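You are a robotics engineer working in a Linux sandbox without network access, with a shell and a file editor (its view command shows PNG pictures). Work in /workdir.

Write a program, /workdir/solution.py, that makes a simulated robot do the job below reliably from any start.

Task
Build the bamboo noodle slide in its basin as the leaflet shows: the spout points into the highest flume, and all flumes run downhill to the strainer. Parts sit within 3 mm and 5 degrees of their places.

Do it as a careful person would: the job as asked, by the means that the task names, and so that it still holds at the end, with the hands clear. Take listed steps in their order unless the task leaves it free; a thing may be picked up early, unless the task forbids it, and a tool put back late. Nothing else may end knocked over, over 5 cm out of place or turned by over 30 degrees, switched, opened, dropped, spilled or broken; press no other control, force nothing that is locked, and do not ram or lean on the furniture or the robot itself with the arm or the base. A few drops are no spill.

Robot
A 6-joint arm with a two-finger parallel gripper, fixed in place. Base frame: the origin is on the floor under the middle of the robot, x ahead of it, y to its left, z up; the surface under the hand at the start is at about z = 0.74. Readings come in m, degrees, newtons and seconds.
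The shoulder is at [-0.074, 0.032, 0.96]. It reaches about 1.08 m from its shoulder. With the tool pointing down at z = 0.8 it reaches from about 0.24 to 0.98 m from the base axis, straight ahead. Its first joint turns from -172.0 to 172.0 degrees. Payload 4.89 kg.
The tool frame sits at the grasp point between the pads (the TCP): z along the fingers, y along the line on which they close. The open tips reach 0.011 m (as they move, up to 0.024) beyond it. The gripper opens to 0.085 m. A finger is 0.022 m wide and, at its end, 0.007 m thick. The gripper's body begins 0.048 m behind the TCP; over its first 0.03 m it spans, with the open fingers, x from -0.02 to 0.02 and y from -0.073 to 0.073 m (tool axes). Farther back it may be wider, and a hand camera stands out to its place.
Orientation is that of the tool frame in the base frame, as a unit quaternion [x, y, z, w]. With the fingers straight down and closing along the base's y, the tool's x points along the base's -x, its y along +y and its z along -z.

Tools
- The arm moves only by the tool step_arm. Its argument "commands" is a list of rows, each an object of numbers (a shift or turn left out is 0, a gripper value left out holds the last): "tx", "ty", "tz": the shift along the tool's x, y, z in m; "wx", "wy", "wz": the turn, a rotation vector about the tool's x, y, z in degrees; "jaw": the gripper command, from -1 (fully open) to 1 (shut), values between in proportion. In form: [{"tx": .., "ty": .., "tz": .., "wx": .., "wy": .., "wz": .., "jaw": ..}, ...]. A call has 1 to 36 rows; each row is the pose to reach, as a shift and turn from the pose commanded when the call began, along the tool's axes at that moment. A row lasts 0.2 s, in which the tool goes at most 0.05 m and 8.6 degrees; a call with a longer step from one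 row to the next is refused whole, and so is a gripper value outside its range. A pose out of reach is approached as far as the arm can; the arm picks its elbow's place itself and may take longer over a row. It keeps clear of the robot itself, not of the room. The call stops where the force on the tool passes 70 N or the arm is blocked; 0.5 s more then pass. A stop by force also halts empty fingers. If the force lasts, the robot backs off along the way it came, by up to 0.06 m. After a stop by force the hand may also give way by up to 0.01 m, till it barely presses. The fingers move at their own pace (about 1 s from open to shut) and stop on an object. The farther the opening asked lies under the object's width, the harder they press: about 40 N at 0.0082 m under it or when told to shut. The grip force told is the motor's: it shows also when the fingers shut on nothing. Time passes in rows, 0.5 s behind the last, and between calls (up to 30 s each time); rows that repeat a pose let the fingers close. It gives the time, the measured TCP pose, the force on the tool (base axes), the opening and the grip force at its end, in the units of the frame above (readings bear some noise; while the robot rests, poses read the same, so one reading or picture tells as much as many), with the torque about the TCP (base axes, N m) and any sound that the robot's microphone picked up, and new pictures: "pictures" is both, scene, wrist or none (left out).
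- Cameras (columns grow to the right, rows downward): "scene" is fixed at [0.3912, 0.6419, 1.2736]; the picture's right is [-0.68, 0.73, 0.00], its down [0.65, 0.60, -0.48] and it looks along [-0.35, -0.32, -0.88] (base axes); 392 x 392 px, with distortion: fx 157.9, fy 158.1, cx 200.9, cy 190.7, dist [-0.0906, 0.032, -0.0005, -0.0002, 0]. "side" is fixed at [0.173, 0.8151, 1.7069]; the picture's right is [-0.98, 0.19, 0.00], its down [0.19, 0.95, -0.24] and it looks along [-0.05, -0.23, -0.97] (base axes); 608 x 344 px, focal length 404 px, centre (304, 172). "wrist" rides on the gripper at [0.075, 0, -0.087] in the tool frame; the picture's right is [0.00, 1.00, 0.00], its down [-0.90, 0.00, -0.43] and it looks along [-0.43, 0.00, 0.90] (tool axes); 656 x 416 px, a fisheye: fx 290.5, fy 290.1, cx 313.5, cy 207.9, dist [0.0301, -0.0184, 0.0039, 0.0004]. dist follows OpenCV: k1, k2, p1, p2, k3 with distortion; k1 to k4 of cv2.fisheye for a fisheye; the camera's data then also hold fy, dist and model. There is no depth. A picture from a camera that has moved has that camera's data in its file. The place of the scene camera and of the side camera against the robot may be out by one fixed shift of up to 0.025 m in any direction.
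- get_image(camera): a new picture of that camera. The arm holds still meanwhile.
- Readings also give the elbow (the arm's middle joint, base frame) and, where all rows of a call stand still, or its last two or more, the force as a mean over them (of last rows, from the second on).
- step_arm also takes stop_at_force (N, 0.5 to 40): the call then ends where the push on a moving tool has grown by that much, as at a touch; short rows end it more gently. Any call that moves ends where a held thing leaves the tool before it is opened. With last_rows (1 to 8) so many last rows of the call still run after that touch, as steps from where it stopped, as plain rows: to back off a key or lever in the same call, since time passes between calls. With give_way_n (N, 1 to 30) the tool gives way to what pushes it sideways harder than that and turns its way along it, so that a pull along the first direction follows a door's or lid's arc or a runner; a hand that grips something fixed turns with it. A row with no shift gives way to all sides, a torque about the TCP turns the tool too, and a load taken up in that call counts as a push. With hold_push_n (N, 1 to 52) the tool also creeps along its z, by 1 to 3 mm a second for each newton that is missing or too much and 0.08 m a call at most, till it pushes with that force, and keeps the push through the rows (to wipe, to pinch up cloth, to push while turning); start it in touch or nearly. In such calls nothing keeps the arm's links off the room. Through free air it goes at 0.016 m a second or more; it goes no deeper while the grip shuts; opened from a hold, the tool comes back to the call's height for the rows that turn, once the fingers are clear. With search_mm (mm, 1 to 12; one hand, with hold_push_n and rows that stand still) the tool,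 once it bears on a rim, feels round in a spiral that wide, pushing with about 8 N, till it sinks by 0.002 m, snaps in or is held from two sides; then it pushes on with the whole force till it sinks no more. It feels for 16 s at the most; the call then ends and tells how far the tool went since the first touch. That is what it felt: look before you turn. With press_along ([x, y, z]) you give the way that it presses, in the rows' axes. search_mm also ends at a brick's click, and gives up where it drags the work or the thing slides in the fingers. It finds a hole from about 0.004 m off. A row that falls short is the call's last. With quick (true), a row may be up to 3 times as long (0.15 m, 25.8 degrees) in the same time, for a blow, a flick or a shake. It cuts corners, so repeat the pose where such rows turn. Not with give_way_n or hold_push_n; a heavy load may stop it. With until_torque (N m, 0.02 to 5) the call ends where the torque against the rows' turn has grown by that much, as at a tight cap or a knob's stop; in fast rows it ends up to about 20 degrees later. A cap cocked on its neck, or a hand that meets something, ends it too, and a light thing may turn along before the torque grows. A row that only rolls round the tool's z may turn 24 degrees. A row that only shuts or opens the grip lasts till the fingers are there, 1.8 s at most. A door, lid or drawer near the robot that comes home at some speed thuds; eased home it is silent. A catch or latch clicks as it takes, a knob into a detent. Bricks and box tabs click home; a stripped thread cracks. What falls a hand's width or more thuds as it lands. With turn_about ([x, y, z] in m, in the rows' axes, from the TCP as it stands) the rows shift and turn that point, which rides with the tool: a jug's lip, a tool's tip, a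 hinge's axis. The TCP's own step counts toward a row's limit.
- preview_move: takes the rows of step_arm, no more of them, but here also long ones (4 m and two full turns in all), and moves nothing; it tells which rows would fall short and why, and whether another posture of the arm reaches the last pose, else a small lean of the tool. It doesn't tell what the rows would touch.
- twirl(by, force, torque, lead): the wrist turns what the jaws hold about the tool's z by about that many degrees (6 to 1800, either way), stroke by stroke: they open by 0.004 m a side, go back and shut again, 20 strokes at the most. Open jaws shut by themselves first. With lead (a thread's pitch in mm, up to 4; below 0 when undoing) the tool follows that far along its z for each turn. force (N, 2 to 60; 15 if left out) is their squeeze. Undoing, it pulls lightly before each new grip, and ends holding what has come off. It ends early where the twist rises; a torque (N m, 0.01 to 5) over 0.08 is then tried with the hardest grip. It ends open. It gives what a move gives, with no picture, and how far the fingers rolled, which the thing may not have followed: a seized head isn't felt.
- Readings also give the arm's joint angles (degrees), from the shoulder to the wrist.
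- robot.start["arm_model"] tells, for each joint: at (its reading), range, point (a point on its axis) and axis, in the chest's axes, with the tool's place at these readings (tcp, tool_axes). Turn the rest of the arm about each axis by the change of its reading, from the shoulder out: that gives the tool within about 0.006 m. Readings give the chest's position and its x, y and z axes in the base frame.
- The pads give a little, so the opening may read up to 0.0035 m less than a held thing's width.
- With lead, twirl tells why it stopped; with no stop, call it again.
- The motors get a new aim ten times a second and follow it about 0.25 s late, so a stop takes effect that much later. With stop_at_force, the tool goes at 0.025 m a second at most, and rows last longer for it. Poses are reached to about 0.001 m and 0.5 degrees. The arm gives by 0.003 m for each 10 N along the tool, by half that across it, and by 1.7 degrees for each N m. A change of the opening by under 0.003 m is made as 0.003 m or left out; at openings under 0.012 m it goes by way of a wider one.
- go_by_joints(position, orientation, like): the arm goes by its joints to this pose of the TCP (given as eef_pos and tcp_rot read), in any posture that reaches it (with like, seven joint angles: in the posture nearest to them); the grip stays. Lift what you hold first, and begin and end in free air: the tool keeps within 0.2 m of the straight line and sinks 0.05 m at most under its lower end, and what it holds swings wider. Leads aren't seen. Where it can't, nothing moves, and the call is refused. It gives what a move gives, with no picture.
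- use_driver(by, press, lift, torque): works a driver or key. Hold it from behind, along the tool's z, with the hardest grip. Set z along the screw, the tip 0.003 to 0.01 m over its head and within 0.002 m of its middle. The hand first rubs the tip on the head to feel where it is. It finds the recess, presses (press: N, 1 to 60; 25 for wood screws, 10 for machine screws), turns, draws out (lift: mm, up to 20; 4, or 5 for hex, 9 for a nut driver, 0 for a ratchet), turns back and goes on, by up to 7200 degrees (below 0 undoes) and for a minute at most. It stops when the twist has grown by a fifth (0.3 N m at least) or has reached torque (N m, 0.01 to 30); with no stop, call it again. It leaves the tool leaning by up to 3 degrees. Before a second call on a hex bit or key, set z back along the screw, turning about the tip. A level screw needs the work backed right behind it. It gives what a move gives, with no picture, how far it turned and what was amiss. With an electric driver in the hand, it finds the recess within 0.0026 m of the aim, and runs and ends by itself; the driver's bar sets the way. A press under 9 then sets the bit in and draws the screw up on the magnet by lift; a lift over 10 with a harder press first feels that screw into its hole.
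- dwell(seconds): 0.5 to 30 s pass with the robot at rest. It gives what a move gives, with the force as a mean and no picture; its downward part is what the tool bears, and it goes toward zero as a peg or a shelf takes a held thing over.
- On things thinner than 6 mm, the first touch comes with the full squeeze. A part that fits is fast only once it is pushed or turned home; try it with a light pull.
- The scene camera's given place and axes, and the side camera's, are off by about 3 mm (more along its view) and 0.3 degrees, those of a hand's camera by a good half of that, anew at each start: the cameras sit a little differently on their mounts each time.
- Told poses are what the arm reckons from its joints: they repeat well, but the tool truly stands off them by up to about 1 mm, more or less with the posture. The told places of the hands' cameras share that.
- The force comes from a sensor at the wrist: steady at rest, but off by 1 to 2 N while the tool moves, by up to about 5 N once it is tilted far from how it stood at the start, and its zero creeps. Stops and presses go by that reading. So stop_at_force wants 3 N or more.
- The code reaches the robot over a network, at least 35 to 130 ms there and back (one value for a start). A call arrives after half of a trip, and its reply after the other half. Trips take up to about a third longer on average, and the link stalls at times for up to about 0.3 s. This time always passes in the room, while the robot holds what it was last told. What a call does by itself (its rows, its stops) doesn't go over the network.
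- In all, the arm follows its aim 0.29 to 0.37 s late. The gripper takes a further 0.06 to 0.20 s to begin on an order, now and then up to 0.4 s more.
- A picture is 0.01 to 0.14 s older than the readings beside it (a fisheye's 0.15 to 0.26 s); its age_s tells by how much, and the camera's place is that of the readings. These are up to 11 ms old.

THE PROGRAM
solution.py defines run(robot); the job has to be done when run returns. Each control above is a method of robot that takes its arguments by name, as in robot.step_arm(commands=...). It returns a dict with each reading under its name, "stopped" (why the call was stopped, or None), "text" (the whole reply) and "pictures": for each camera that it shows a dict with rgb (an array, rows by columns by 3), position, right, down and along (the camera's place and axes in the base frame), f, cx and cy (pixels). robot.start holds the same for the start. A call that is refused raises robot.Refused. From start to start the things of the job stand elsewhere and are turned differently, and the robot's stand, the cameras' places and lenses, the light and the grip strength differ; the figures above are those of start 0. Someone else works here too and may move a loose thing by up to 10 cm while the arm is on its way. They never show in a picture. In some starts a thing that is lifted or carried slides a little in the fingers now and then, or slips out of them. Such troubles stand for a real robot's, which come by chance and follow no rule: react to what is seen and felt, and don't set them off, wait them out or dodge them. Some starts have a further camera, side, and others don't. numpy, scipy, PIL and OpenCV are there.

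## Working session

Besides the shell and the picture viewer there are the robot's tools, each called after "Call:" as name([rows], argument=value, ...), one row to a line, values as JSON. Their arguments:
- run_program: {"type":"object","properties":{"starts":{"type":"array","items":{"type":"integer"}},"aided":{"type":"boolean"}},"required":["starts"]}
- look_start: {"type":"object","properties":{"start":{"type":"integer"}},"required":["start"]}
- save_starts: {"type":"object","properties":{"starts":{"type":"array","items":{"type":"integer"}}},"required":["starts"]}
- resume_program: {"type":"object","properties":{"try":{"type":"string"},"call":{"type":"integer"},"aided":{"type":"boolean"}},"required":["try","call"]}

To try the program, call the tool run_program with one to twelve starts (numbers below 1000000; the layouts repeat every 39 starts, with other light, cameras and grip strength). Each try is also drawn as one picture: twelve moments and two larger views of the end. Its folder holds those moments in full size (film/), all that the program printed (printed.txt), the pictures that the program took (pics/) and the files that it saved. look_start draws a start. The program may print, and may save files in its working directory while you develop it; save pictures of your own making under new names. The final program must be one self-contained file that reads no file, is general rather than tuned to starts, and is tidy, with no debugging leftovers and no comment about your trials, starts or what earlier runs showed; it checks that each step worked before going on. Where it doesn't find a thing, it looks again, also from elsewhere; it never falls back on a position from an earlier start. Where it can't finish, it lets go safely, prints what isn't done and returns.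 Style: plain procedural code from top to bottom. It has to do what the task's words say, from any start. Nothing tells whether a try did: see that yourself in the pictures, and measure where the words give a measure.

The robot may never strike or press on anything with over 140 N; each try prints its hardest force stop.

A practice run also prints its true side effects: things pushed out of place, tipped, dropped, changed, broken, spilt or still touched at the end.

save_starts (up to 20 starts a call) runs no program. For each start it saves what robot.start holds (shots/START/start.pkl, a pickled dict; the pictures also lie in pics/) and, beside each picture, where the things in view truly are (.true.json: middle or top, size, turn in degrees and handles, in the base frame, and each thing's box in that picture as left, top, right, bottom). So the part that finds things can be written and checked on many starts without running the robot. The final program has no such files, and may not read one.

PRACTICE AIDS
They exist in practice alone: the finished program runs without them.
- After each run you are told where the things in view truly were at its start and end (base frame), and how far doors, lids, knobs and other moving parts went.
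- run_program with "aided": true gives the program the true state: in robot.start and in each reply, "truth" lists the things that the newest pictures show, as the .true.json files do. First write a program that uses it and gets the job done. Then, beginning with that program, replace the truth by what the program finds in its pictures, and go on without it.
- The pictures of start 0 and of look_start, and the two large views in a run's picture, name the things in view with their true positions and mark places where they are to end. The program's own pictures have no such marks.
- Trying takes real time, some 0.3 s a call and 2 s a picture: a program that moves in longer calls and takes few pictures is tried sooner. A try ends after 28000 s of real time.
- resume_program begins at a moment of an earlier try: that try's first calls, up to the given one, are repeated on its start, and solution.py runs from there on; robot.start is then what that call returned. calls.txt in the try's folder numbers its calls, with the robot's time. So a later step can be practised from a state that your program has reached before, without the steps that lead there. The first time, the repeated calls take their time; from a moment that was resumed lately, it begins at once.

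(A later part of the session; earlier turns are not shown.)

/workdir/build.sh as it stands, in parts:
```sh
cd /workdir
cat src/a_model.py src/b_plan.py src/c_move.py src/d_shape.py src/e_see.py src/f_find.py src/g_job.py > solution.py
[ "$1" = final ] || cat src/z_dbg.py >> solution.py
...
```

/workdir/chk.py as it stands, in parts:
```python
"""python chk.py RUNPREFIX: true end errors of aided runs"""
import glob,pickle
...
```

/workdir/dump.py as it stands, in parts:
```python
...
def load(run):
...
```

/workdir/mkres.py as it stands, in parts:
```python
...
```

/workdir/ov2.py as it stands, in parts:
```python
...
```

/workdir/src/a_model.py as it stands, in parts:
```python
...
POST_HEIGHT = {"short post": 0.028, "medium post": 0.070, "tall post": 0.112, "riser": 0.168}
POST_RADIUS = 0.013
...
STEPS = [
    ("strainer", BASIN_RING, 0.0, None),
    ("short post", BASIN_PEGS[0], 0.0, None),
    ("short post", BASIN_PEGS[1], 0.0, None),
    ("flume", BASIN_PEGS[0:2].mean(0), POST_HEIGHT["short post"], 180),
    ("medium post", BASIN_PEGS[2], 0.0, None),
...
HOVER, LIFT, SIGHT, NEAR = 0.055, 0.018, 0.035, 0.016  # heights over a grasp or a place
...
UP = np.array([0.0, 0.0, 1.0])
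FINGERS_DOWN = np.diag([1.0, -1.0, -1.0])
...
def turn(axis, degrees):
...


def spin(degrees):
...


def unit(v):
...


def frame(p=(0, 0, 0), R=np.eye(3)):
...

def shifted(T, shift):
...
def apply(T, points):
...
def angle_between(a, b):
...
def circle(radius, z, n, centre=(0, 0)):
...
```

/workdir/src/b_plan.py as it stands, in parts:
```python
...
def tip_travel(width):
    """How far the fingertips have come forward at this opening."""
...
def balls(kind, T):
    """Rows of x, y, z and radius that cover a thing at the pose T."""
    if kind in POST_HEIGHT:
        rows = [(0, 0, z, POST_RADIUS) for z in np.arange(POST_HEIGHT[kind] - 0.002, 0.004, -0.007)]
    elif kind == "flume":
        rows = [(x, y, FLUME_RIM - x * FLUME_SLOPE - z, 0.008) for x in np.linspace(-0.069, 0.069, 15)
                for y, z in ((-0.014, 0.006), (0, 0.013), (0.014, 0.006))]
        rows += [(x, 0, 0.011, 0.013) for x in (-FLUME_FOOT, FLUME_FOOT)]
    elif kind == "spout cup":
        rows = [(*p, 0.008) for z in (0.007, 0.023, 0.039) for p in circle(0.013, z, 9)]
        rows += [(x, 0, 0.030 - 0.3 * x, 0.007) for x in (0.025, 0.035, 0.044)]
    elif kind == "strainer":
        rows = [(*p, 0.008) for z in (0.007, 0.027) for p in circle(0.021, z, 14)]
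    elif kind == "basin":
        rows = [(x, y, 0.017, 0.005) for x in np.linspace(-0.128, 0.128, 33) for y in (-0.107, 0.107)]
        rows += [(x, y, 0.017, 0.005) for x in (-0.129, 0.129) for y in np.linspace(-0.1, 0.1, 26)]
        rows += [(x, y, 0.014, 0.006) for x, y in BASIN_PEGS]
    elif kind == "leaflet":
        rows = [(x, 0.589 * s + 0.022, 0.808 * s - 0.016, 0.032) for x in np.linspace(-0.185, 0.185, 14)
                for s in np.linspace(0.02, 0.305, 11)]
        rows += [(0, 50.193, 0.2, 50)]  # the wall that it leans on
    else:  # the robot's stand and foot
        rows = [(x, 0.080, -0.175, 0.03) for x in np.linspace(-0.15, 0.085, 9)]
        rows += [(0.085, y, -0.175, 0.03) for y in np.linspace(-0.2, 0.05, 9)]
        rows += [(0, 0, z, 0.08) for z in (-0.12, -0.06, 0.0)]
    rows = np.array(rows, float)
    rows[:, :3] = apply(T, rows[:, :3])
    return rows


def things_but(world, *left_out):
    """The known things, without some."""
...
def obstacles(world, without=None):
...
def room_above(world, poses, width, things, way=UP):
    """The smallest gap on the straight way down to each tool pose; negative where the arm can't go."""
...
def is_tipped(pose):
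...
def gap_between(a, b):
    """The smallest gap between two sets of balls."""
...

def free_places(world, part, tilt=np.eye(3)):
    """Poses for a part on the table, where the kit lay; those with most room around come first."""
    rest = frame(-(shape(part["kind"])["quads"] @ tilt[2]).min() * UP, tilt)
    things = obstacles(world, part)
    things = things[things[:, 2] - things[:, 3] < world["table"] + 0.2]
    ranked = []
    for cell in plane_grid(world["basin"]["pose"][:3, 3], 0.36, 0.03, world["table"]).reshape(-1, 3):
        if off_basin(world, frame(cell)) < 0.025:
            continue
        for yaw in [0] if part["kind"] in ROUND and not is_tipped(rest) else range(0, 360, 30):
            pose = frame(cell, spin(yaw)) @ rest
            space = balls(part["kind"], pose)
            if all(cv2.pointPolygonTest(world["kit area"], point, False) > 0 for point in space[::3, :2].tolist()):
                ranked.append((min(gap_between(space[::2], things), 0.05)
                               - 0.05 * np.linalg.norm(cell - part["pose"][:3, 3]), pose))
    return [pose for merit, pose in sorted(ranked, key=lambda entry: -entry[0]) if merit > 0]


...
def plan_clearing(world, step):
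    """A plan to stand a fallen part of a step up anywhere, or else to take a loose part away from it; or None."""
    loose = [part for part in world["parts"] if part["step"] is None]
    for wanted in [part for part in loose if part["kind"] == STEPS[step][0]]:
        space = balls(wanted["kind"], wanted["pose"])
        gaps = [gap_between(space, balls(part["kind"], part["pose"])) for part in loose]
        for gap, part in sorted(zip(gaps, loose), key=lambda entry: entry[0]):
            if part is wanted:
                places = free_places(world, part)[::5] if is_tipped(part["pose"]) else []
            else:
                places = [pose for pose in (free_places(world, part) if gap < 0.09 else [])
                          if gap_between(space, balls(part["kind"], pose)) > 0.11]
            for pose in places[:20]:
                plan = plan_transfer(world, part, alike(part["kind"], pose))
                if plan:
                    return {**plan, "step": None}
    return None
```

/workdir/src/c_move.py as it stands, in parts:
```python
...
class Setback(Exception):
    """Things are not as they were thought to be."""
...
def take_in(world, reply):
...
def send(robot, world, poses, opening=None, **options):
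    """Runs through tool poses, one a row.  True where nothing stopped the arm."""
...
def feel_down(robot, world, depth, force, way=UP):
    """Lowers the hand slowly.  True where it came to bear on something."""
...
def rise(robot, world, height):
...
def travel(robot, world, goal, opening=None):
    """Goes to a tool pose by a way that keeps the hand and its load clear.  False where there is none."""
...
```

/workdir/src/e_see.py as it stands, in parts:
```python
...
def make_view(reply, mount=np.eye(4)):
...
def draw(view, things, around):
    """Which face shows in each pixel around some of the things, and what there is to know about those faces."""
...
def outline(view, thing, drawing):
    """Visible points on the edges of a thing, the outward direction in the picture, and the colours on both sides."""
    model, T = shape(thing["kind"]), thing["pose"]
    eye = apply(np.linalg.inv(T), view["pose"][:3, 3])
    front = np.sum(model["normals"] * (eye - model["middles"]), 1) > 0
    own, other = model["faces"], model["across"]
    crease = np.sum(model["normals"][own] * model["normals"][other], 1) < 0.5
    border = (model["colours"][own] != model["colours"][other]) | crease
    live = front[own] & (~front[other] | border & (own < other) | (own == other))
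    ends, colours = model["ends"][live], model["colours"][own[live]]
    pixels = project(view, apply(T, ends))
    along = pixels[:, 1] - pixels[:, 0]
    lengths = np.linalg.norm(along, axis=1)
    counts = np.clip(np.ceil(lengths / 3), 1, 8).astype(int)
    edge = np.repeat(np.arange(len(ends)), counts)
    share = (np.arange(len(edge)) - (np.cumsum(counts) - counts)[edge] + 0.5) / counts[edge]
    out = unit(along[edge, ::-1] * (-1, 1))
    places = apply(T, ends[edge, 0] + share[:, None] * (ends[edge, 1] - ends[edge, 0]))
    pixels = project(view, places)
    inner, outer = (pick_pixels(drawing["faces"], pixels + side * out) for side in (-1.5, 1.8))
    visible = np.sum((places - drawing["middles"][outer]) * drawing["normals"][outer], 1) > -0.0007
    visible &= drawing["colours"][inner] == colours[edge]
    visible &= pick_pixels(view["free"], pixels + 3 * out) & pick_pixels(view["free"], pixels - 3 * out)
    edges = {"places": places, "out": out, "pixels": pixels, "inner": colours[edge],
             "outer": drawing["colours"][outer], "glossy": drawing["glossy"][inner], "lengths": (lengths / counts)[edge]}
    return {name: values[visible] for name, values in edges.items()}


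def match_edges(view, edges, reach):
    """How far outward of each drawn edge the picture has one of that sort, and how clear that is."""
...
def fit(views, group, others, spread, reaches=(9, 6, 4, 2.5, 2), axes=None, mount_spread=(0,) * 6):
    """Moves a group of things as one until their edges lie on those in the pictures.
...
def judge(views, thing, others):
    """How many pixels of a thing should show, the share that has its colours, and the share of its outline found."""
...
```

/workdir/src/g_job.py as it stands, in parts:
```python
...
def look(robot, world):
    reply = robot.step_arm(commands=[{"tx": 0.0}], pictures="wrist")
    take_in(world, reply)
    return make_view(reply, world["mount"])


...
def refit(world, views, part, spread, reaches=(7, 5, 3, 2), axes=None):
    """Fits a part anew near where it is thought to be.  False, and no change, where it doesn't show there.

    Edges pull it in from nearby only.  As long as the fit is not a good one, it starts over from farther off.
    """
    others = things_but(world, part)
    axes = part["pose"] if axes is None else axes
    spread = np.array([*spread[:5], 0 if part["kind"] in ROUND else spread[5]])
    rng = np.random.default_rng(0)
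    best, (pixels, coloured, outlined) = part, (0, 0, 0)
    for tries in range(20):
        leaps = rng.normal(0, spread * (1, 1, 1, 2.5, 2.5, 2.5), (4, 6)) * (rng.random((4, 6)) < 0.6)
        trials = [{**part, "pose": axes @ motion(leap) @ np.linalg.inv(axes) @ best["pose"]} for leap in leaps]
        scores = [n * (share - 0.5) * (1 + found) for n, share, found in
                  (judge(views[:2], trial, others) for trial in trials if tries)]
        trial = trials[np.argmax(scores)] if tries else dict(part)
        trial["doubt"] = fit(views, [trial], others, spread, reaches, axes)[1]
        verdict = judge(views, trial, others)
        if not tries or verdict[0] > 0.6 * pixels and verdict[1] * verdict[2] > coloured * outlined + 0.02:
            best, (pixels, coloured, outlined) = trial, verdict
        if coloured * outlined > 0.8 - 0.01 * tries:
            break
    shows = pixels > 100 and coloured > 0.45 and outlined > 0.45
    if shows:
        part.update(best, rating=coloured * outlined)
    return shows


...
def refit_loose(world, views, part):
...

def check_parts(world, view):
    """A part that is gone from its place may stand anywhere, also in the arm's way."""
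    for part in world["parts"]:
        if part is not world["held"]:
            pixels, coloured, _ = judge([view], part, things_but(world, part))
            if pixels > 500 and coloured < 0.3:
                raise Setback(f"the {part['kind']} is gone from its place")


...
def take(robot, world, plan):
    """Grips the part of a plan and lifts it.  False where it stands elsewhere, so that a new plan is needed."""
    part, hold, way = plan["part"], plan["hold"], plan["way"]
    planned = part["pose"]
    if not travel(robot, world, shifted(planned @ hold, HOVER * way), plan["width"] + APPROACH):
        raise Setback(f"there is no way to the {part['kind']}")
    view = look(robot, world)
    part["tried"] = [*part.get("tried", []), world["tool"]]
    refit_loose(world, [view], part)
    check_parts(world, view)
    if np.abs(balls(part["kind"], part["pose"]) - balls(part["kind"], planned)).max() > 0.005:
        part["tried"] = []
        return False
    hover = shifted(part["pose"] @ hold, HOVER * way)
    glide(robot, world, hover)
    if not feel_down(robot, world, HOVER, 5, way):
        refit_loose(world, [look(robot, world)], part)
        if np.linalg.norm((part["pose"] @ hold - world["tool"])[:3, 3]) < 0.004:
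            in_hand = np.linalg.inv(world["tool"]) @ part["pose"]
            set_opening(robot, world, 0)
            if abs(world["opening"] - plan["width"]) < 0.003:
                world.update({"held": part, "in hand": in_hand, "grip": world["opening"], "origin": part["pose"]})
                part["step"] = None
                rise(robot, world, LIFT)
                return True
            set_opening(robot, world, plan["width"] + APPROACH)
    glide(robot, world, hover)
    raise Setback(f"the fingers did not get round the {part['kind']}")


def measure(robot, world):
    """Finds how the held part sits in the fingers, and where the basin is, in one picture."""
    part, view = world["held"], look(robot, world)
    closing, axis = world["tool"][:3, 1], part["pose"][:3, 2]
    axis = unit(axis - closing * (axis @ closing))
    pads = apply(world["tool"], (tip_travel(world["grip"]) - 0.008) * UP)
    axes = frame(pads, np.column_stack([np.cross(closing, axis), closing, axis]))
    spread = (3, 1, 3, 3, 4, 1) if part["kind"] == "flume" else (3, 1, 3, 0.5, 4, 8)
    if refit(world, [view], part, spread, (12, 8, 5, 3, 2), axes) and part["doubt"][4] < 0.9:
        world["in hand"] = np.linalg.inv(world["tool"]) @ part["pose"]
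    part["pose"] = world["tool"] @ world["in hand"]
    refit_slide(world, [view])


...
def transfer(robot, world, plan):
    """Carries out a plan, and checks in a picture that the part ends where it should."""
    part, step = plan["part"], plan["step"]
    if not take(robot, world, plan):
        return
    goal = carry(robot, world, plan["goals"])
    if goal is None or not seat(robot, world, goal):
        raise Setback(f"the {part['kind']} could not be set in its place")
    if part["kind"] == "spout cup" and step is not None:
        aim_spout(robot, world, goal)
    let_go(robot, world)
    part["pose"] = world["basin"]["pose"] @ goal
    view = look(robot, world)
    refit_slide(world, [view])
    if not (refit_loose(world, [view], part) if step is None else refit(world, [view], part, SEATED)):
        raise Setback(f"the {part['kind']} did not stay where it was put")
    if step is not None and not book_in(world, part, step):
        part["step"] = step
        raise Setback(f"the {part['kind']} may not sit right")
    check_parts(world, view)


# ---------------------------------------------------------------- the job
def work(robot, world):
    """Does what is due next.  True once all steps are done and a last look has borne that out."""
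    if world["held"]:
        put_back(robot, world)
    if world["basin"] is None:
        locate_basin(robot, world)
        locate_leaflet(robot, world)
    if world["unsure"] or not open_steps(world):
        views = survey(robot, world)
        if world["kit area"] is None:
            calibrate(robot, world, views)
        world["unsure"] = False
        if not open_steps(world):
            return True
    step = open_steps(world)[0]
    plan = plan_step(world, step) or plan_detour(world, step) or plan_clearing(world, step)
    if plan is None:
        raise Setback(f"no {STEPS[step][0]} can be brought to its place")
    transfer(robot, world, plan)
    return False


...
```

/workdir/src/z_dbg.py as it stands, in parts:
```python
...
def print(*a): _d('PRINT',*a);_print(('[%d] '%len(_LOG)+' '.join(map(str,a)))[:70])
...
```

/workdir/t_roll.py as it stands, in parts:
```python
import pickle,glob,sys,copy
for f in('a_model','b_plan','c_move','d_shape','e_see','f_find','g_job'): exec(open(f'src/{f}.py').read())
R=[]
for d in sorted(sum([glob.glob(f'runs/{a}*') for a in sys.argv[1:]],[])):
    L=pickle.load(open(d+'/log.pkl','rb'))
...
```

```bash
cd /workdir && python chk.py 022 | cut -c6-60 | tr '\n' ';'; echo; python ev.py 022 | cut -c1-230; for s in 78 92 95; do echo == $s; n=$(grep -n "PRINT" runs/022_start$s/dbg.txt | head -1 | cut -d: -f1); m=$([ $s = 78 ] && echo 26 || echo 6); sed -n "$((n-m)),$((n-1))p" runs/022_start$s/dbg.txt | grep -v "slide\|glide" | cut -c1-135 | sed 's/<transfer//;s/\[.stopped.*/STOP/'; done
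```

```text
78 mm 1.4(10) yaw 1.0(11) tilt 0.0(0);81 mm 1.9(11) yaw 1.0(9) tilt 0.0(0);83 mm 1.2(9) yaw 0.0(3) tilt 0.0(0);84 mm 2.2(5) yaw 1.0(11) tilt 0.0(0);87 mm 1.4(7) yaw 0.0(6) tilt 0.0(0);89 mm 1.3(2) yaw 0.0(6) tilt 0.0(0);92 mm 1.2(11) yaw 0.0(3) tilt 0.0(0);93 mm 1.6(3) yaw 2.0(11) tilt 0.0(0);95 mm 1.7(11) yaw 1.0(9) tilt 0.0(0);98 mm 1.4(1) yaw 0.0(6) tilt 0.0(0);101 mm 310.8(10) yaw 98.0(11) tilt 0.0(0);104 mm 1.3(6) yaw 0.0(6) tilt 0.0(0);
start78 cpu 85 6:slid5mm/5d 6:slid4mm/4d 6:slid4mm/4d 6:slid4mm/4d 6:[171]moved flume 50
start81 cpu 57 
start83 cpu 94 2:slid8mm/12d
start84 cpu 66 0:slid5mm/2d 9:slid2mm/3d
start87 cpu 72 9:slid1mm/2d
start89 cpu 58 3:slid3mm/4d 9:slid2mm/3d
start92 cpu 85 2:slid4mm/6d 5:slid10mm/1d 7:slid16mm/0d 10:slid15mm/1d 11:slid2mm/5d
start93 cpu 67 6:[138]moved flume 68
start95 cpu 112 3:[85]NO flume 30469 0.14 0.02 3:[98]NO flume 14342 0.12 0.05 3:miss flume 3:[0]NO flume 18460 0.09 0.05 3:[0]NO flume 19343 0.02 0.02 3:[0]NO flume 15524 0.05 0.03 7:[185]SLIP z0.264 7:miss tall 7:[195]NO tall  28
start98 cpu 64 2:slid4mm/7d 11:slid1mm/5d
start101 cpu 137 0:slid17mm/0d 4:slid4mm/0d 6:slid3mm/4d 8:[189]SLIP z0.249 8:miss tall 8:[199]NO tall  3555 0.00 0.00 None:slid17mm/0d
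start104 cpu 98 1:[46]NO short 742 0.00 0.00 1:[57]NO short 595 0.00 0.03 1:[0]NO short 946 0.00 0.00 1:[0]NO short 984 0.00 0.00 2:slid5mm/10d
== 78
135 309.8 travel<take [0.286, 0.7488, 0.8459] F [-0.4, 0.4, 0.9] w 0.0584  
136 310.7 look<take [0.286, 0.7488, 0.8462] F [-0.7, 0.3, 0.8] w 0.0584  
      refit flume True 16253 0.98 0.94 d [-0.3, -0.3, 0.0, 0.0, -0.0, 0.0] err [0.2, -0.4, 0.0] 0.4 tilt 0/0.0
138 316.4 feel_down<take [0.286, 0.7484, 0.7902] F [0.1, 0.4, 1.2] w 0.0584  
139 317.3 look<take [0.2859, 0.7484, 0.7902] F [-0.1, 0.4, 1.1] w 0.0584  
      refit flume True 29757 0.98 0.90 d [-0.1, -0.0, 0.0, 0.0, 0.0, 0.0] err [0.1, -0.4, 0.0] 0.4 tilt 0/0.0
140 319.5 set_opening<take [0.2859, 0.7485, 0.7904] F [-0.7, 0.2, 3.7] w 0.0416  
142 325.4 travel<carry [0.2763, 0.6057, 0.8668] F [0.0, 0.4, 0.2] w 0.0416  
143 329.9 travel<carry [0.2664, 0.4745, 0.903] F [-0.6, 0.6, 0.0] w 0.0416  
144 330.8 look<measure<carry [0.2664, 0.4746, 0.903] F [-0.6, 0.5, 0.2] w 0.0416  
      refit flume True 28132 0.91 0.81 d [3.0, -0.4, 4.8, -0.9, -4.8, -0.4] err [-2.7, 0.9, 4.6] 0.1 tilt 0/4.8
145 332.9 travel<carry [0.266, 0.4749, 0.8985] F [-0.4, 0.2, -0.3] w 0.0416  
146 333.8 look<measure<carry [0.2661, 0.4749, 0.8986] F [-0.1, 0.1, -0.2] w 0.0416  
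      refit flume True 28450 0.88 0.86 d [-3.6, 1.0, -3.5, 0.4, 4.3, 0.5] err [2.2, -0.6, 7.6] 0.4 tilt 5/4.2
147 335.4 travel<carry [0.2652, 0.4748, 0.9024] F [0.0, -0.1, -0.2] w 0.0416  
148 336.3 look<measure<carry [0.2651, 0.4748, 0.9024] F [-0.1, 0.1, 0.1] w 0.0416  
      refit flume True 28130 0.90 0.82 d [3.5, -0.2, 3.9, 0.1, -4.3, 0.1] err [-2.7, -1.1, 6.1] 0.1 tilt 1/4.0
149 338.2 travel<carry [0.2656, 0.4752, 0.8984] F [-0.1, 0.2, -0.4] w 0.0416  
150 339.1 look<measure<carry [0.2656, 0.4753, 0.8985] F [0.1, 0.4, -0.3] w 0.0416  
      refit flume True 28527 0.91 0.88 d [-4.0, -0.3, -3.8, -0.3, 4.5, -0.2] err [2.8, -0.3, 7.3] -0.1 tilt 4/4.2
== 92
 78 191.2 set_opening<let_go [0.5808, 0.3016, 0.778] F [0.5, 0.6, 0.6] w 0.0352  
 80 193.8 look [0.5808, 0.3018, 0.8327] F [1.0, 0.5, 0.4] w 0.0352  
      refit short post True 1323 0.76 0.82 d [-0.0, -0.8, -2.6, -0.3, 3.0, -0.0] err [1.3, -2.0, -2.6]  tilt 0/3.0
== 95
 84 199.9 feel_down<take [0.2066, 0.7909, 0.7894] F [0.2, -0.4, 0.3] w 0.058  
 85 200.7 look<take [0.2066, 0.7909, 0.7894] F [0.1, -0.5, 0.3] w 0.058  
      refit flume False 30469 0.14 0.02 d [-0.0, 0.0, 0.0, 0.0, 0.0, 0.0] err [-63.5, -26.5, 10.0] -29.5 tilt 78/0.0
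 86 203.7 set_opening<take [0.2066, 0.791, 0.7899] F [0.4, 0.1, 2.0] w 0.018  
 87 205.2 set_opening<take [0.2068, 0.7909, 0.789] F [0.0, 0.0, 0.3] w 0.0577  
```

```bash
cd /workdir && grep -B7 -A1 "^ 84 " runs/022_start95/dbg.txt | cut -c1-130 | grep -v slide; python - <<'E'
import pickle
L=pickle.load(open('/workdir/runs/022_start95/log.pkl','rb'))
for i in (82,85,90,92,94,96,98):
    if L[i].get('truth'):print(i,[(t['centre'],t['yaw'],t['tilt']) for t in L[i]['truth'] if 'flume' in t['name']])
E
python ov2.py 022_start78:144,022_start95:85,022_start101:195,022_start101:197 2 1.0
```

```text
      refit short post True 1403 0.91 0.90 d [0.3, -0.3, 0.6, -0.4, -0.0, 0.0] err [0.2, -0.4, 0.6]  tilt 0/0.4
STEP 3 flume merit 23.6 lean 0 0
 80 190.1 travel<take<transfer [0.2005, 0.7479, 0.9789] F [0.9, -0.5, 0.3] w 0.058  
 81 193.4 travel<take<transfer [0.2066, 0.7902, 0.8448] F [0.4, 0.1, 0.3] w 0.0577  
 82 194.2 look<take<transfer [0.2066, 0.7903, 0.845] F [0.5, 0.0, 0.0] w 0.058  
      refit flume True 16623 0.99 0.92 d [-0.2, -0.4, 0.0, 0.0, -0.0, -0.0] err [0.5, -0.5, 0.0] -0.5 tilt 0/0.0
 83 195.4 glide<take<transfer [0.2066, 0.7902, 0.8449] F [0.5, 0.2, 0.2] w 0.058  
 84 199.9 feel_down<take<transfer [0.2066, 0.7909, 0.7894] F [0.2, -0.4, 0.3] w 0.058  
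 85 200.7 look<take<transfer [0.2066, 0.7909, 0.7894] F [0.1, -0.5, 0.3] w 0.058  
82 [([0.076, 0.558, 0.765], -87.0, 0), ([0.206, 0.791, 0.765], -8.0, 0), ([0.231, 0.87, 0.765], -2.0, 0)]
85 [([0.076, 0.558, 0.765], -87.0, 0), ([0.27, 0.817, 0.757], 21.0, 78), ([0.231, 0.87, 0.765], -2.0, 0)]
90 [([0.076, 0.558, 0.765], -87.0, 0), ([0.278, 0.792, 0.757], 12.0, 78), ([0.231, 0.87, 0.765], -2.0, 0)]
92 [([0.076, 0.558, 0.765], -87.0, 0), ([0.278, 0.792, 0.757], 12.0, 78), ([0.231, 0.87, 0.765], -2.0, 0)]
94 [([0.076, 0.558, 0.765], -87.0, 0), ([0.278, 0.792, 0.757], 12.0, 78), ([0.231, 0.87, 0.765], -2.0, 0)]
96 [([0.076, 0.558, 0.765], -87.0, 0), ([0.278, 0.792, 0.757], 12.0, 78), ([0.231, 0.87, 0.765], -2.0, 0)]
98 [([0.076, 0.558, 0.765], -87.0, 0), ([0.278, 0.792, 0.757], 12.0, 78), ([0.231, 0.87, 0.765], -2.0, 0)]
```

View /workdir/v/s.png

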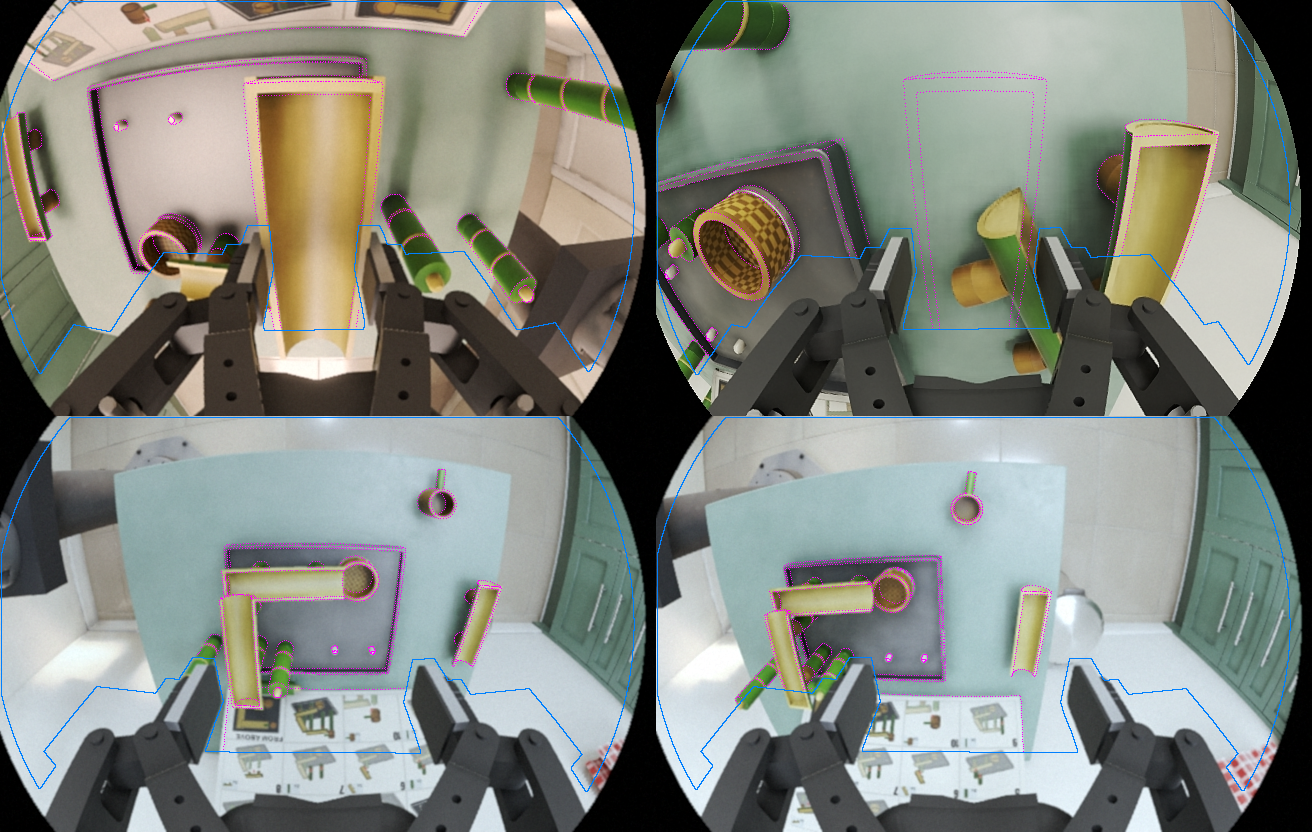

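```bash
cd /workdir && cp src/f_find.py /tmp/f_old.py && cp src/g_job.py /tmp/g_old.py && python - <<'E'
s=open('src/g_job.py').read()
def rep(a,b):
    global s
    assert s.count(a)==1,a
    s=s.replace(a,b)
rep('''    Edges pull it in from nearby only.  As long as the fit is not a good one, it starts over from farther off.
''','''    Edges pull it in from nearby only.  The second try reaches farther than the first, and as long as the fit
    is not a good one, it starts over from farther off.
''')
rep('''for trial in trials if tries)]
        trial = trials[np.argmax(scores)] if tries else dict(part)
        trial["doubt"] = fit(views, [trial], others, spread, reaches, axes)[1]
''','''for trial in trials if tries > 1)]
        trial = trials[np.argmax(scores)] if scores else dict(part)
        trial["doubt"] = fit(views, [trial], others, spread, reaches if tries else reaches[-3:], axes)[1]
''')
rep('''        if coloured * outlined > 0.8 - 0.01 * tries:''','''        if tries and coloured * outlined > 0.81 - 0.01 * tries:''')
rep('''def check_parts(world, view):
    """A part that is gone from its place may stand anywhere, also in the arm's way."""
    for part in world["parts"]:
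        if part is not world["held"]:
            pixels, coloured, _ = judge([view], part, things_but(world, part))
            if pixels > 500 and coloured < 0.3:
                raise Setback(f"the {part['kind']} is gone from its place")
''','''def is_gone(world, view, part):
    pixels, coloured, _ = judge([view], part, things_but(world, part))
    return pixels > 500 and coloured < 0.3


def check_parts(world, view):
    """A part that is gone from its place may stand anywhere, also in the arm's way."""
    for part in world["parts"]:
        if is_gone(world, view, part):
            raise Setback(f"the {part['kind']} is gone from its place")
''')
rep('''        refit_loose(world, [look(robot, world)], part)
        if np.linalg.norm((part["pose"] @ hold - world["tool"])[:3, 3]) < 0.004:
''','''        view = look(robot, world)
        refit_loose(world, [view], part)
        if np.linalg.norm((part["pose"] @ hold - world["tool"])[:3, 3]) < 0.004 and not is_gone(world, view, part):
''')
open('src/g_job.py','w').write(s)
E
cat > t_ref.py <<'E'
import pickle,glob,sys,copy
for f in('a_model','b_plan','c_move','d_shape','e_see','f_find'): exec(open(f'src/{f}.py').read())
exec(open('/tmp/g_old.py').read());old=refit
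exec(open('src/g_job.py').read());new=refit
R=[]
for d in sorted(sum([glob.glob(f'runs/{a}*') for a in sys.argv[1:]],[])):
    L=pickle.load(open(d+'/log.pkl','rb'))
    for i,o in enumerate(L):
        w=o.get('world')
        if not(w and 'measure<carry' in o['tag'] and w['held'] and o.get('truth')):continue
        p=o['pictures']['wrist'];p['rgb']=cv2.imdecode(p['rgb'],1);take_in(w,o);v=make_view(o,w['mount']);part=w['held'];P0=part['pose'];k=part['kind']
        c=np.array({'flume':(0,0,.025),'spout cup':(.0145,0,.023),'strainer':(0,0,.0173)}.get(k) or (0,0,POST_HEIGHT[k]/2+.0054))
        t=min(o['truth'],key=lambda t:np.linalg.norm(t['centre']-apply(P0,c)))
        closing, axis = w["tool"][:3, 1], part["pose"][:3, 2]
        axis = unit(axis - closing * (axis @ closing));pads = apply(w["tool"], (tip_travel(w["grip"]) - 0.008) * UP)
        axes = frame(pads, np.column_stack([np.cross(closing, axis), closing, axis]));out=[]
        for f in(old,new):
            part['pose']=P0;part['rating']=0;ok=f(w,[v],part,(3,1,3,3,4,1) if k=='flume' else (3,1,3,.5,4,8),(12,8,5,3,2),axes)
            if not ok or part['doubt'][4]>=.9:part['pose']=P0
            e=(apply(part['pose'],c)-t['centre'])*1000
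            out+=[part['rating'],abs(angle_between(part['pose'][:3,2],UP)-t['tilt']),np.linalg.norm(e)]
        R.append(out)
        if max(out[1],out[4])>2.5 or max(out[2],out[5])>3.2:print(d[5:].replace('start',''),i,k[:5],'true %d | %.2f t%.1f e%.1f | %.2f t%.1f e%.1f'%(t['tilt'],*out))
R=np.array(R);print(len(R),np.quantile(R[:,[1,2,4,5]],[.5,.9,.98],axis=0).round(1).tolist())
E
export OMP_NUM_THREADS=1 OPENBLAS_NUM_THREADS=1; (python t_ref.py 020 > /tmp/a.txt 2>&1 &) ; python t_ref.py 022; sleep 10; cat /tmp/a.txt
```

```text
022_78 144 flume true 0 | 0.73 t4.8 e4.6 | 0.73 t4.7 e4.4
022_78 148 flume true 1 | 0.74 t3.0 e4.3 | 0.73 t0.5 e1.2
022_87 35 strai true 0 | 0.83 t0.2 e3.4 | 0.83 t0.2 e3.5
022_92 139 mediu true 0 | 0.77 t0.6 e3.8 | 0.77 t0.6 e3.8
161 [[0.4, 1.2, 0.3, 1.1], [0.8, 2.0, 0.7, 1.9], [1.5, 3.3, 1.3, 2.8]]
020_43 238 flume true 0 | 0.81 t2.8 e3.2 | 0.82 t1.8 e2.7
147 [[0.4, 1.3, 0.4, 1.3], [0.7, 1.9, 0.7, 1.9], [1.1, 2.4, 1.1, 2.4]]
```

```bash
cd /workdir && cat > x4.py <<'E'
import pickle,glob,sys,copy
for f in('a_model','b_plan','c_move','d_shape','e_see','f_find','g_job'): exec(open(f'src/{f}.py').read())
o=pickle.load(open('runs/022_start78/log.pkl','rb'))[144];w=o['world']
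p=o['pictures']['wrist'];p['rgb']=cv2.imdecode(p['rgb'],1);take_in(w,o);v=make_view(o,w['mount']);part=w['held'];P0=part['pose']
closing, axis = w["tool"][:3, 1], part["pose"][:3, 2]
axis = unit(axis - closing * (axis @ closing));pads = apply(w["tool"], (tip_travel(w["grip"]) - 0.008) * UP)
axes = frame(pads, np.column_stack([np.cross(closing, axis), closing, axis]));oth=things_but(w,part);ims=[]
for r in((2,),(3,2),(5,3,2),(12,8,5,3,2)):
    q=dict(part);d=fit([v],[q],oth,(3,1,3,3,4,1),r,axes)[1];D=np.linalg.inv(P0)@q['pose']
    print(r,(D[:3,3]*1000).round(1),Rotation.from_matrix(D[:3,:3]).as_rotvec(degrees=True).round(1),np.round(judge([v],q,oth),2),d.round(1))
e=outline(v,part,draw(v,[part]+oth,[part]));off,cl=match_edges(v,e,5)
x0,x1,y0,y1=220,410,60,340;S=3;im=cv2.resize(p['rgb'][y0:y1,x0:x1,::-1],None,fx=S,fy=S);lk=cv2.resize((v['likes'][y0:y1,x0:x1][...,[0,1,2]]*255).astype(np.uint8),None,fx=S,fy=S)
for a,b,c,n in zip(e['pixels'],off,cl,e['out']):
    A=((a-(x0,y0)+.5)*S).astype(int);B=((a+b*n-(x0,y0)+.5)*S).astype(int);cv2.circle(im,A.tolist(),1,(255,0,255),-1)
    if c>.05:cv2.line(im,A.tolist(),B.tolist(),(255,0,0),1)
cv2.imwrite('v/s.png',np.hstack([im,lk]))
E
python x4.py
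```

```text
(2,) [0.1 0.8 0.7] [ 0.5 -0.2 -0.2] [2.8164e+04 9.1000e-01 6.8000e-01] [0.1 0.3 0.3 1.9 0.3 0.2]
(3, 2) [-0.7  0.3  0.8] [-0.2 -0.3 -0.1] [2.8517e+04 9.0000e-01 8.1000e-01] [0.  0.2 0.3 1.4 0.3 0.1]
(5, 3, 2) [ 2.9 -0.9  4.5] [-1.3 -4.6 -0.6] [2.8122e+04 9.1000e-01 8.1000e-01] [0.1 0.3 0.4 2.1 0.3 0.2]
(12, 8, 5, 3, 2) [ 3.  -0.4  4.8] [-0.9 -4.8 -0.4] [2.8132e+04 9.1000e-01 8.1000e-01] [0.1 0.3 0.4 2.2 0.3 0.2]
```

View /workdir/v/s.png

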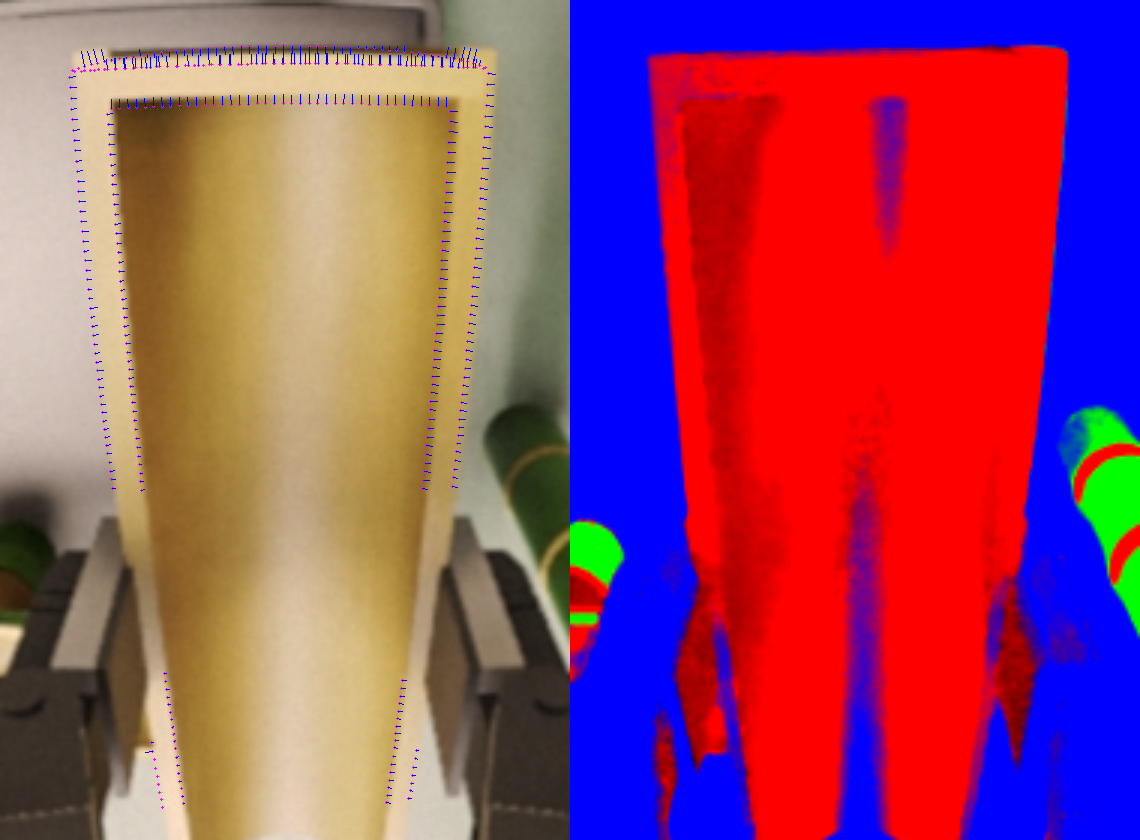

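```bash
cd /workdir && cp src/e_see.py /tmp/e_old.py && python - <<'E'
s=open('src/e_see.py').read()
def rep(a,b):
    global s
    assert s.count(a)==1,a
    s=s.replace(a,b)
rep('''    front = np.sum(model["normals"] * (eye - model["middles"]), 1) > 0
''','''    facing = np.sum(model["normals"] * unit(eye - model["middles"]), 1)
''')
rep('''    live = front[own] & (~front[other] | border & (own < other) | (own == other))
''','''    edge_on = 0.12 * crease  # the two edges of such a face can't be told apart
    live = (facing[own] > edge_on) & ((facing[other] <= edge_on) | border & (own < other) | (own == other))
''')
open('src/e_see.py','w').write(s)
E
python x4.py; export OMP_NUM_THREADS=1 OPENBLAS_NUM_THREADS=1; (python t_ref.py 020 > /tmp/a.txt 2>&1 &) ; python t_ref.py 022; sleep 10; cat /tmp/a.txt
```

```text
(2,) [0.2 0.8 0.7] [ 0.5 -0.3 -0.2] [2.8146e+04 9.1000e-01 7.0000e-01] [0.2 0.3 0.3 1.9 0.4 0.2]
(3, 2) [-0.8  0.2  0.8] [-0.3 -0.2 -0.1] [2.8539e+04 9.0000e-01 9.0000e-01] [0.  0.2 0.3 1.4 0.4 0.1]
(5, 3, 2) [-0.8  0.3  0.8] [-0.2 -0.2 -0.1] [2.854e+04 9.000e-01 9.000e-01] [0.  0.2 0.3 1.4 0.4 0.1]
(12, 8, 5, 3, 2) [-0.8  0.3  0.8] [-0.2 -0.2 -0.1] [2.8547e+04 9.0000e-01 9.0000e-01] [0.  0.2 0.3 1.4 0.4 0.1]
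022_101 35 strai true 0 | 0.48 t13.6 e7.3 | 0.88 t0.7 e2.2
022_87 35 strai true 0 | 0.83 t0.2 e3.4 | 0.83 t0.2 e3.4
161 [[0.4, 1.2, 0.3, 1.1], [0.8, 1.9, 0.7, 1.9], [1.3, 2.8, 1.2, 2.5]]
147 [[0.4, 1.3, 0.4, 1.3], [0.6, 1.9, 0.6, 1.9], [1.0, 2.4, 1.0, 2.4]]
```

```bash
cd /workdir && cat > t_leap.py <<'E'
import pickle,glob,sys,copy
for f in('a_model','b_plan','c_move','d_shape','e_see','f_find'): exec(open(f'src/{f}.py').read())
exec(open('src/g_job.py').read().replace('default_rng(0)','default_rng(SEED)'))
cases=[]
for d in sorted(glob.glob('runs/02[02]*')):
    T=open(d+'/dbg.txt').read().split('\n')
    for n,l in enumerate(T):
        if 'look<measure' in l and ' d [' in T[n+1]:
            dd=np.array(eval(T[n+1].split(' d ')[1].split(']')[0]+']'))
            if np.abs(dd[:3]).max()>7:cases.append((d,int(l.split()[0]),dd))
for d,i,dd in cases[int(sys.argv[1])::2]:
    o=pickle.load(open(d+'/log.pkl','rb'))[i];w=o['world']
    p=o['pictures']['wrist'];p['rgb']=cv2.imdecode(p['rgb'],1);take_in(w,o);v=make_view(o,w['mount']);part=w['held'];P0=part['pose'];k=part['kind']
    closing, axis = w["tool"][:3, 1], part["pose"][:3, 2]
    axis = unit(axis - closing * (axis @ closing));pads = apply(w["tool"], (tip_travel(w["grip"]) - 0.008) * UP)
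    axes = frame(pads, np.column_stack([np.cross(closing, axis), closing, axis]));out=[]
    for sz in(3,8):
        n=0
        for SEED in range(6):
            part['pose']=P0;ok=refit(w,[v],part,(3,1,sz,.5,4,8),(12,8,5,3,2),axes)
            n+=ok and np.linalg.norm((np.linalg.inv(P0)@part['pose'])[:3,3]*1000-dd[:3])<2
        out.append(int(n))
    print(d[5:],i,k,dd[:3],out)
E
export OMP_NUM_THREADS=1 OPENBLAS_NUM_THREADS=1; (python t_leap.py 0 > /tmp/a.txt 2>&1 &) ; python t_leap.py 1; sleep 15; cat /tmp/a.txt
```

```text
020_start70 36 strainer [ -0.8  -0.5 -12.8] [4, 6]
022_start101 208 riser [ -0.6   2.2 -17. ] [6, 6]
022_start92 139 medium post [ -0.3  -2.3 -10.3] [0, 0]
022_start92 234 riser [ -2.4  -2.7 -14.9] [6, 6]
020_start61 36 strainer [  1.1  -1.7 -11.7] [6, 6]
022_start101 35 strainer [ -1.3  -0.2 -17.2] [4, 6]
022_start83 77 short post [-3.6  7.5  0.8] [2, 4]
022_start92 177 tall post [ -0.1  -0.6 -15.7] [6, 6]
022_start95 287 riser [  3.1   0.1 -14.7] [6, 0]
```

```bash
cd /workdir && python - <<'E'
s=open('t_leap.py').read()
s=s.replace("""n+=ok and np.linalg.norm((np.linalg.inv(P0)@part['pose'])[:3,3]*1000-dd[:3])<2""","""c=np.array({'flume':(0,0,.025),'spout cup':(.0145,0,.023),'strainer':(0,0,.0173)}.get(k) or (0,0,POST_HEIGHT[k]/2+.0054));n.append('%.0f'%min(np.linalg.norm(t['centre']-apply(part['pose'],c))*1000 for t in o['truth'])+('' if ok else 'x')+('?' if ok and part['doubt'][4]>=.9 else ''))""").replace("n=0\n","n=[]\n").replace("out.append(int(n))","out.append(' '.join(n))").replace("for sz in(3,8)","for sz in(3,5,8)").replace("range(6)","range(5)")
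open('t_leap.py','w').write(s)
E
export OMP_NUM_THREADS=1 OPENBLAS_NUM_THREADS=1; (python t_leap.py 0 > /tmp/a.txt 2>&1 &) ; python t_leap.py 1; sleep 15; cat /tmp/a.txt; grep -A1 "^287 \|^289 " runs/022_start95/dbg.txt | cut -c1-150
```

```text
020_start70 36 strainer [ -0.8  -0.5 -12.8] ['1 3 1 3 1', '1 1 1 3 1', '1 1 1 1 1']
022_start101 208 riser [ -0.6   2.2 -17. ] ['2 1 2 2 1', '2 2 2 2 2', '2 1 2 1 1']
022_start92 139 medium post [ -0.3  -2.3 -10.3] ['1 1 1 1 1', '1 1 1 1 1', '1 1 1 1 1']
022_start92 234 riser [ -2.4  -2.7 -14.9] ['1 1 1 1 1', '1 1 1 1 1', '1 1 1 1 1']
020_start61 36 strainer [  1.1  -1.7 -11.7] ['2 2 2 2 1', '2 2 2 1 2', '2 2 2 2 2']
022_start101 35 strainer [ -1.3  -0.2 -17.2] ['2 2 2 12 2', '2 2 2 2 2', '2 2 2 2 2']
022_start83 77 short post [-3.6  7.5  0.8] ['3? 1? 3? 2? 1?', '3? 1? 3? 4? 1?', '3? 1? 3? 3? 3?']
022_start92 177 tall post [ -0.1  -0.6 -15.7] ['1 1 1 2 1', '1 1 1 1 1', '1 1 1 1 1']
022_start95 287 riser [  3.1   0.1 -14.7] ['3 3 3 3 3', '1 1 1 1 1', '1 1 1 1 1']
287 660.3 look<measure<carry [0.316, 0.687, 0.942] F [0.3, -1.4, 0.3] w 0.0257  
      refit riser True 6102 0.95 0.89 d [3.1, 0.1, -14.7, -0.4, -0.6, 0.0] err [0.4, -0.0, 2.1]  tilt 0/0.3
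--
289 665.2 look<measure<carry [0.3147, 0.6864, 0.9573] F [0.5, -0.4, -0.4] w 0.0257  
      refit riser True 6067 0.96 0.86 d [0.2, -0.4, -1.6, 0.3, 0.0, -0.0] err [1.3, -0.0, 0.7]  tilt 0/0.3
```

```bash
cd /workdir && python - <<'E'
s=open('src/g_job.py').read()
def rep(a,b):
    global s
    assert s.count(a)==1,a
    s=s.replace(a,b)
rep('''(3, 1, 3, 3, 4, 1) if part["kind"] == "flume" else (3, 1, 3, 0.5, 4, 8)''','''(3, 1, 5, 3, 4, 1) if part["kind"] == "flume" else (3, 1, 8, 0.5, 4, 8)''')
rep('''

# ---------------------------------------------------------------- the job
''','''

def drag(robot, world, part, start, goal):
    """Lays the shut fingertips on a fallen post and draws it along."""
    if not travel(robot, world, shifted(start, HOVER * UP), 0):
        raise Setback(f"there is no way to the {part['kind']}")
    check_parts(world, look(robot, world))
    if feel_down(robot, world, HOVER + 0.005, 4):
        shift = (goal - start)[:3, 3]
        send(robot, world, [shifted(world["tool"], share * shift) for share in np.linspace(0, 1, 20)], hold_push_n=5)
        part["pose"] = shifted(part["pose"], shift)
    rise(robot, world, HOVER)
    world["unsure"] = True


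# ---------------------------------------------------------------- the job
''')
rep('''    if plan is None:
        raise Setback(f"no {STEPS[step][0]} can be brought to its place")
    transfer(robot, world, plan)
''','''    if plan:
        transfer(robot, world, plan)
    elif plan := plan_drag(world, step):
        drag(robot, world, *plan)
    else:
        raise Setback(f"no {STEPS[step][0]} can be brought to its place")
''')
open('src/g_job.py','w').write(s)
s=open('src/b_plan.py').read()
rep('''def free_places(''','''def in_kit_area(world, points):
    return all(cv2.pointPolygonTest(world["kit area"], point, False) > 0 for point in points[:, :2].tolist())


def free_places(''')
rep('''            if all(cv2.pointPolygonTest(world["kit area"], point, False) > 0 for point in space[::3, :2].tolist()):''','''            if in_kit_area(world, space[::3]):''')
s+='''

def plan_drag(world, step):
    """A fallen post of a step, and two tool poses between which it can be drawn lengthwise into the open; or None."""
    kind, ways = STEPS[step][0], []
    for part in world["parts"]:
        if part["kind"] == kind and kind in POST_HEIGHT and is_tipped(part["pose"]):
            things = obstacles(world, part)
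            for length in np.arange(-0.16, 0.17, 0.02):
                shifts = np.linspace(0, length * part["pose"][:3, 2] * (1, 1, 0), 9)
                spaces = [balls(kind, shifted(part["pose"], shift)) for shift in shifts]
                gaps = [gap_between(space, things) for space in spaces]
                if min(gaps) > min(gaps[0], 0) - 0.005 and gaps[-1] > gaps[0] + 0.005 and in_kit_area(world, spaces[-1]):
                    ways.append((gaps[-1], part, shifts, things))
    for _, part, shifts, things in sorted(ways, key=lambda way: -way[0]):
        for lean in (0, 12, 24):
            holds = []
            for share, yaw, toward in np.ndindex(3, 12, 8 if lean else 1):
                R = turn(spin(45 * toward)[:, 0], lean) @ spin(30 * yaw) @ FINGERS_DOWN
                tips = apply(part["pose"], (0.25 + 0.25 * share) * POST_HEIGHT[kind] * UP) + POST_RADIUS * UP
                holds.append([frame(tips + shift - (tip_travel(0) + 0.011) * R[:, 2], R) for shift in shifts])
            room = [room_above(world, np.array(poses), 0, things).min() for poses in holds]
            if max(room) > 0.003:
                return part, *holds[np.argmax(room)][::len(shifts) - 1]
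    return None
'''
open('src/b_plan.py','w').write(s)
E
cat > x2.py <<'E'
import pickle,sys,time
for f in('a_model','b_plan','d_shape'): exec(open(f'src/{f}.py').read())
L=pickle.load(open('runs/022_start101/log.pkl','rb'));w=[e['world'] for e in L if 'world' in e][-1]
q=[p for p in w['parts'] if is_tipped(p['pose'])][0];print(q['pose'].round(3),w['leaflet']['pose'][:3,3].round(3),w['kit area'].reshape(-1,2).round(2).tolist())
th=obstacles(w,q)
print([round(1000*gap_between(balls(q['kind'],shifted(q['pose'],l*q['pose'][:3,2])),th)) for l in np.arange(-.16,.17,.02)])
print([int(in_kit_area(w,balls(q['kind'],shifted(q['pose'],l*q['pose'][:3,2])))) for l in np.arange(-.16,.17,.02)])
t=time.time();p=plan_drag(w,8);print(time.time()-t,p and [x.round(2) for x in p[1:]])
E
python x2.py
```

```text
[[ 0.009 -1.     0.003  0.364]
 [ 0.004  0.003  1.     0.467]
 [-1.    -0.009  0.004  0.753]
 [ 0.     0.     0.     1.   ]] [0.377 0.667 0.74 ] [[0.4000000059604645, 0.3799999952316284], [0.33000001311302185, 0.7400000095367432], [0.30000001192092896, 0.8799999952316284], [0.27000001072883606, 0.8799999952316284], [0.20999999344348907, 0.8899999856948853], [0.1599999964237213, 0.8899999856948853], [0.07999999821186066, 0.8799999952316284], [0.07000000029802322, 0.8700000047683716], [0.05999999865889549, 0.8700000047683716], [0.009999999776482582, 0.7900000214576721], [0.029999999329447746, 0.5799999833106995], [0.07000000029802322, 0.47999998927116394], [0.12999999523162842, 0.36000001430511475], [0.25, 0.36000001430511475]]
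[34, 19, 7, 1, 1, 1, 1, 1, 1, 1, 1, 2, 2, 2, 2, 3, 3]
[0, 0, 0, 0, 1, 1, 1, 1, 0, 0, 0, 0, 0, 0, 0, 0, 0]
0.03914189338684082 None
```

```bash
cd /workdir && python - <<'E'
s=open('src/b_plan.py').read()
a='''                if min(gaps) > min(gaps[0], 0) - 0.005 and gaps[-1] > gaps[0] + 0.005 and in_kit_area(world, spaces[-1]):
'''
b='''                if (min(gaps) > min(gaps[0], 0) - 0.005 and gaps[-1] > gaps[0] + 0.005
                        and in_kit_area(world, spaces[-1].mean(0, keepdims=True))):
'''
assert a in s
open('src/b_plan.py','w').write(s.replace(a,b))
E
python x2.py | tail -9; python mkres.py 022_start101 218 && python -c "import solution"
```

```text
[34, 19, 7, 1, 1, 1, 1, 1, 1, 1, 1, 2, 2, 2, 2, 3, 3]
[0, 0, 0, 0, 1, 1, 1, 1, 0, 0, 0, 0, 0, 0, 0, 0, 0]
0.17551302909851074 [array([[ 0.5 , -0.87,  0.  ,  0.36],
       [-0.87, -0.5 ,  0.  ,  0.49],
       [ 0.  ,  0.  , -1.  ,  0.79],
       [ 0.  ,  0.  ,  0.  ,  1.  ]]), array([[ 0.5 , -0.87,  0.  ,  0.36],
       [-0.87, -0.5 ,  0.  ,  0.35],
       [ 0.  ,  0.  , -1.  ,  0.79],
       [ 0.  ,  0.  ,  0.  ,  1.  ]])]
```

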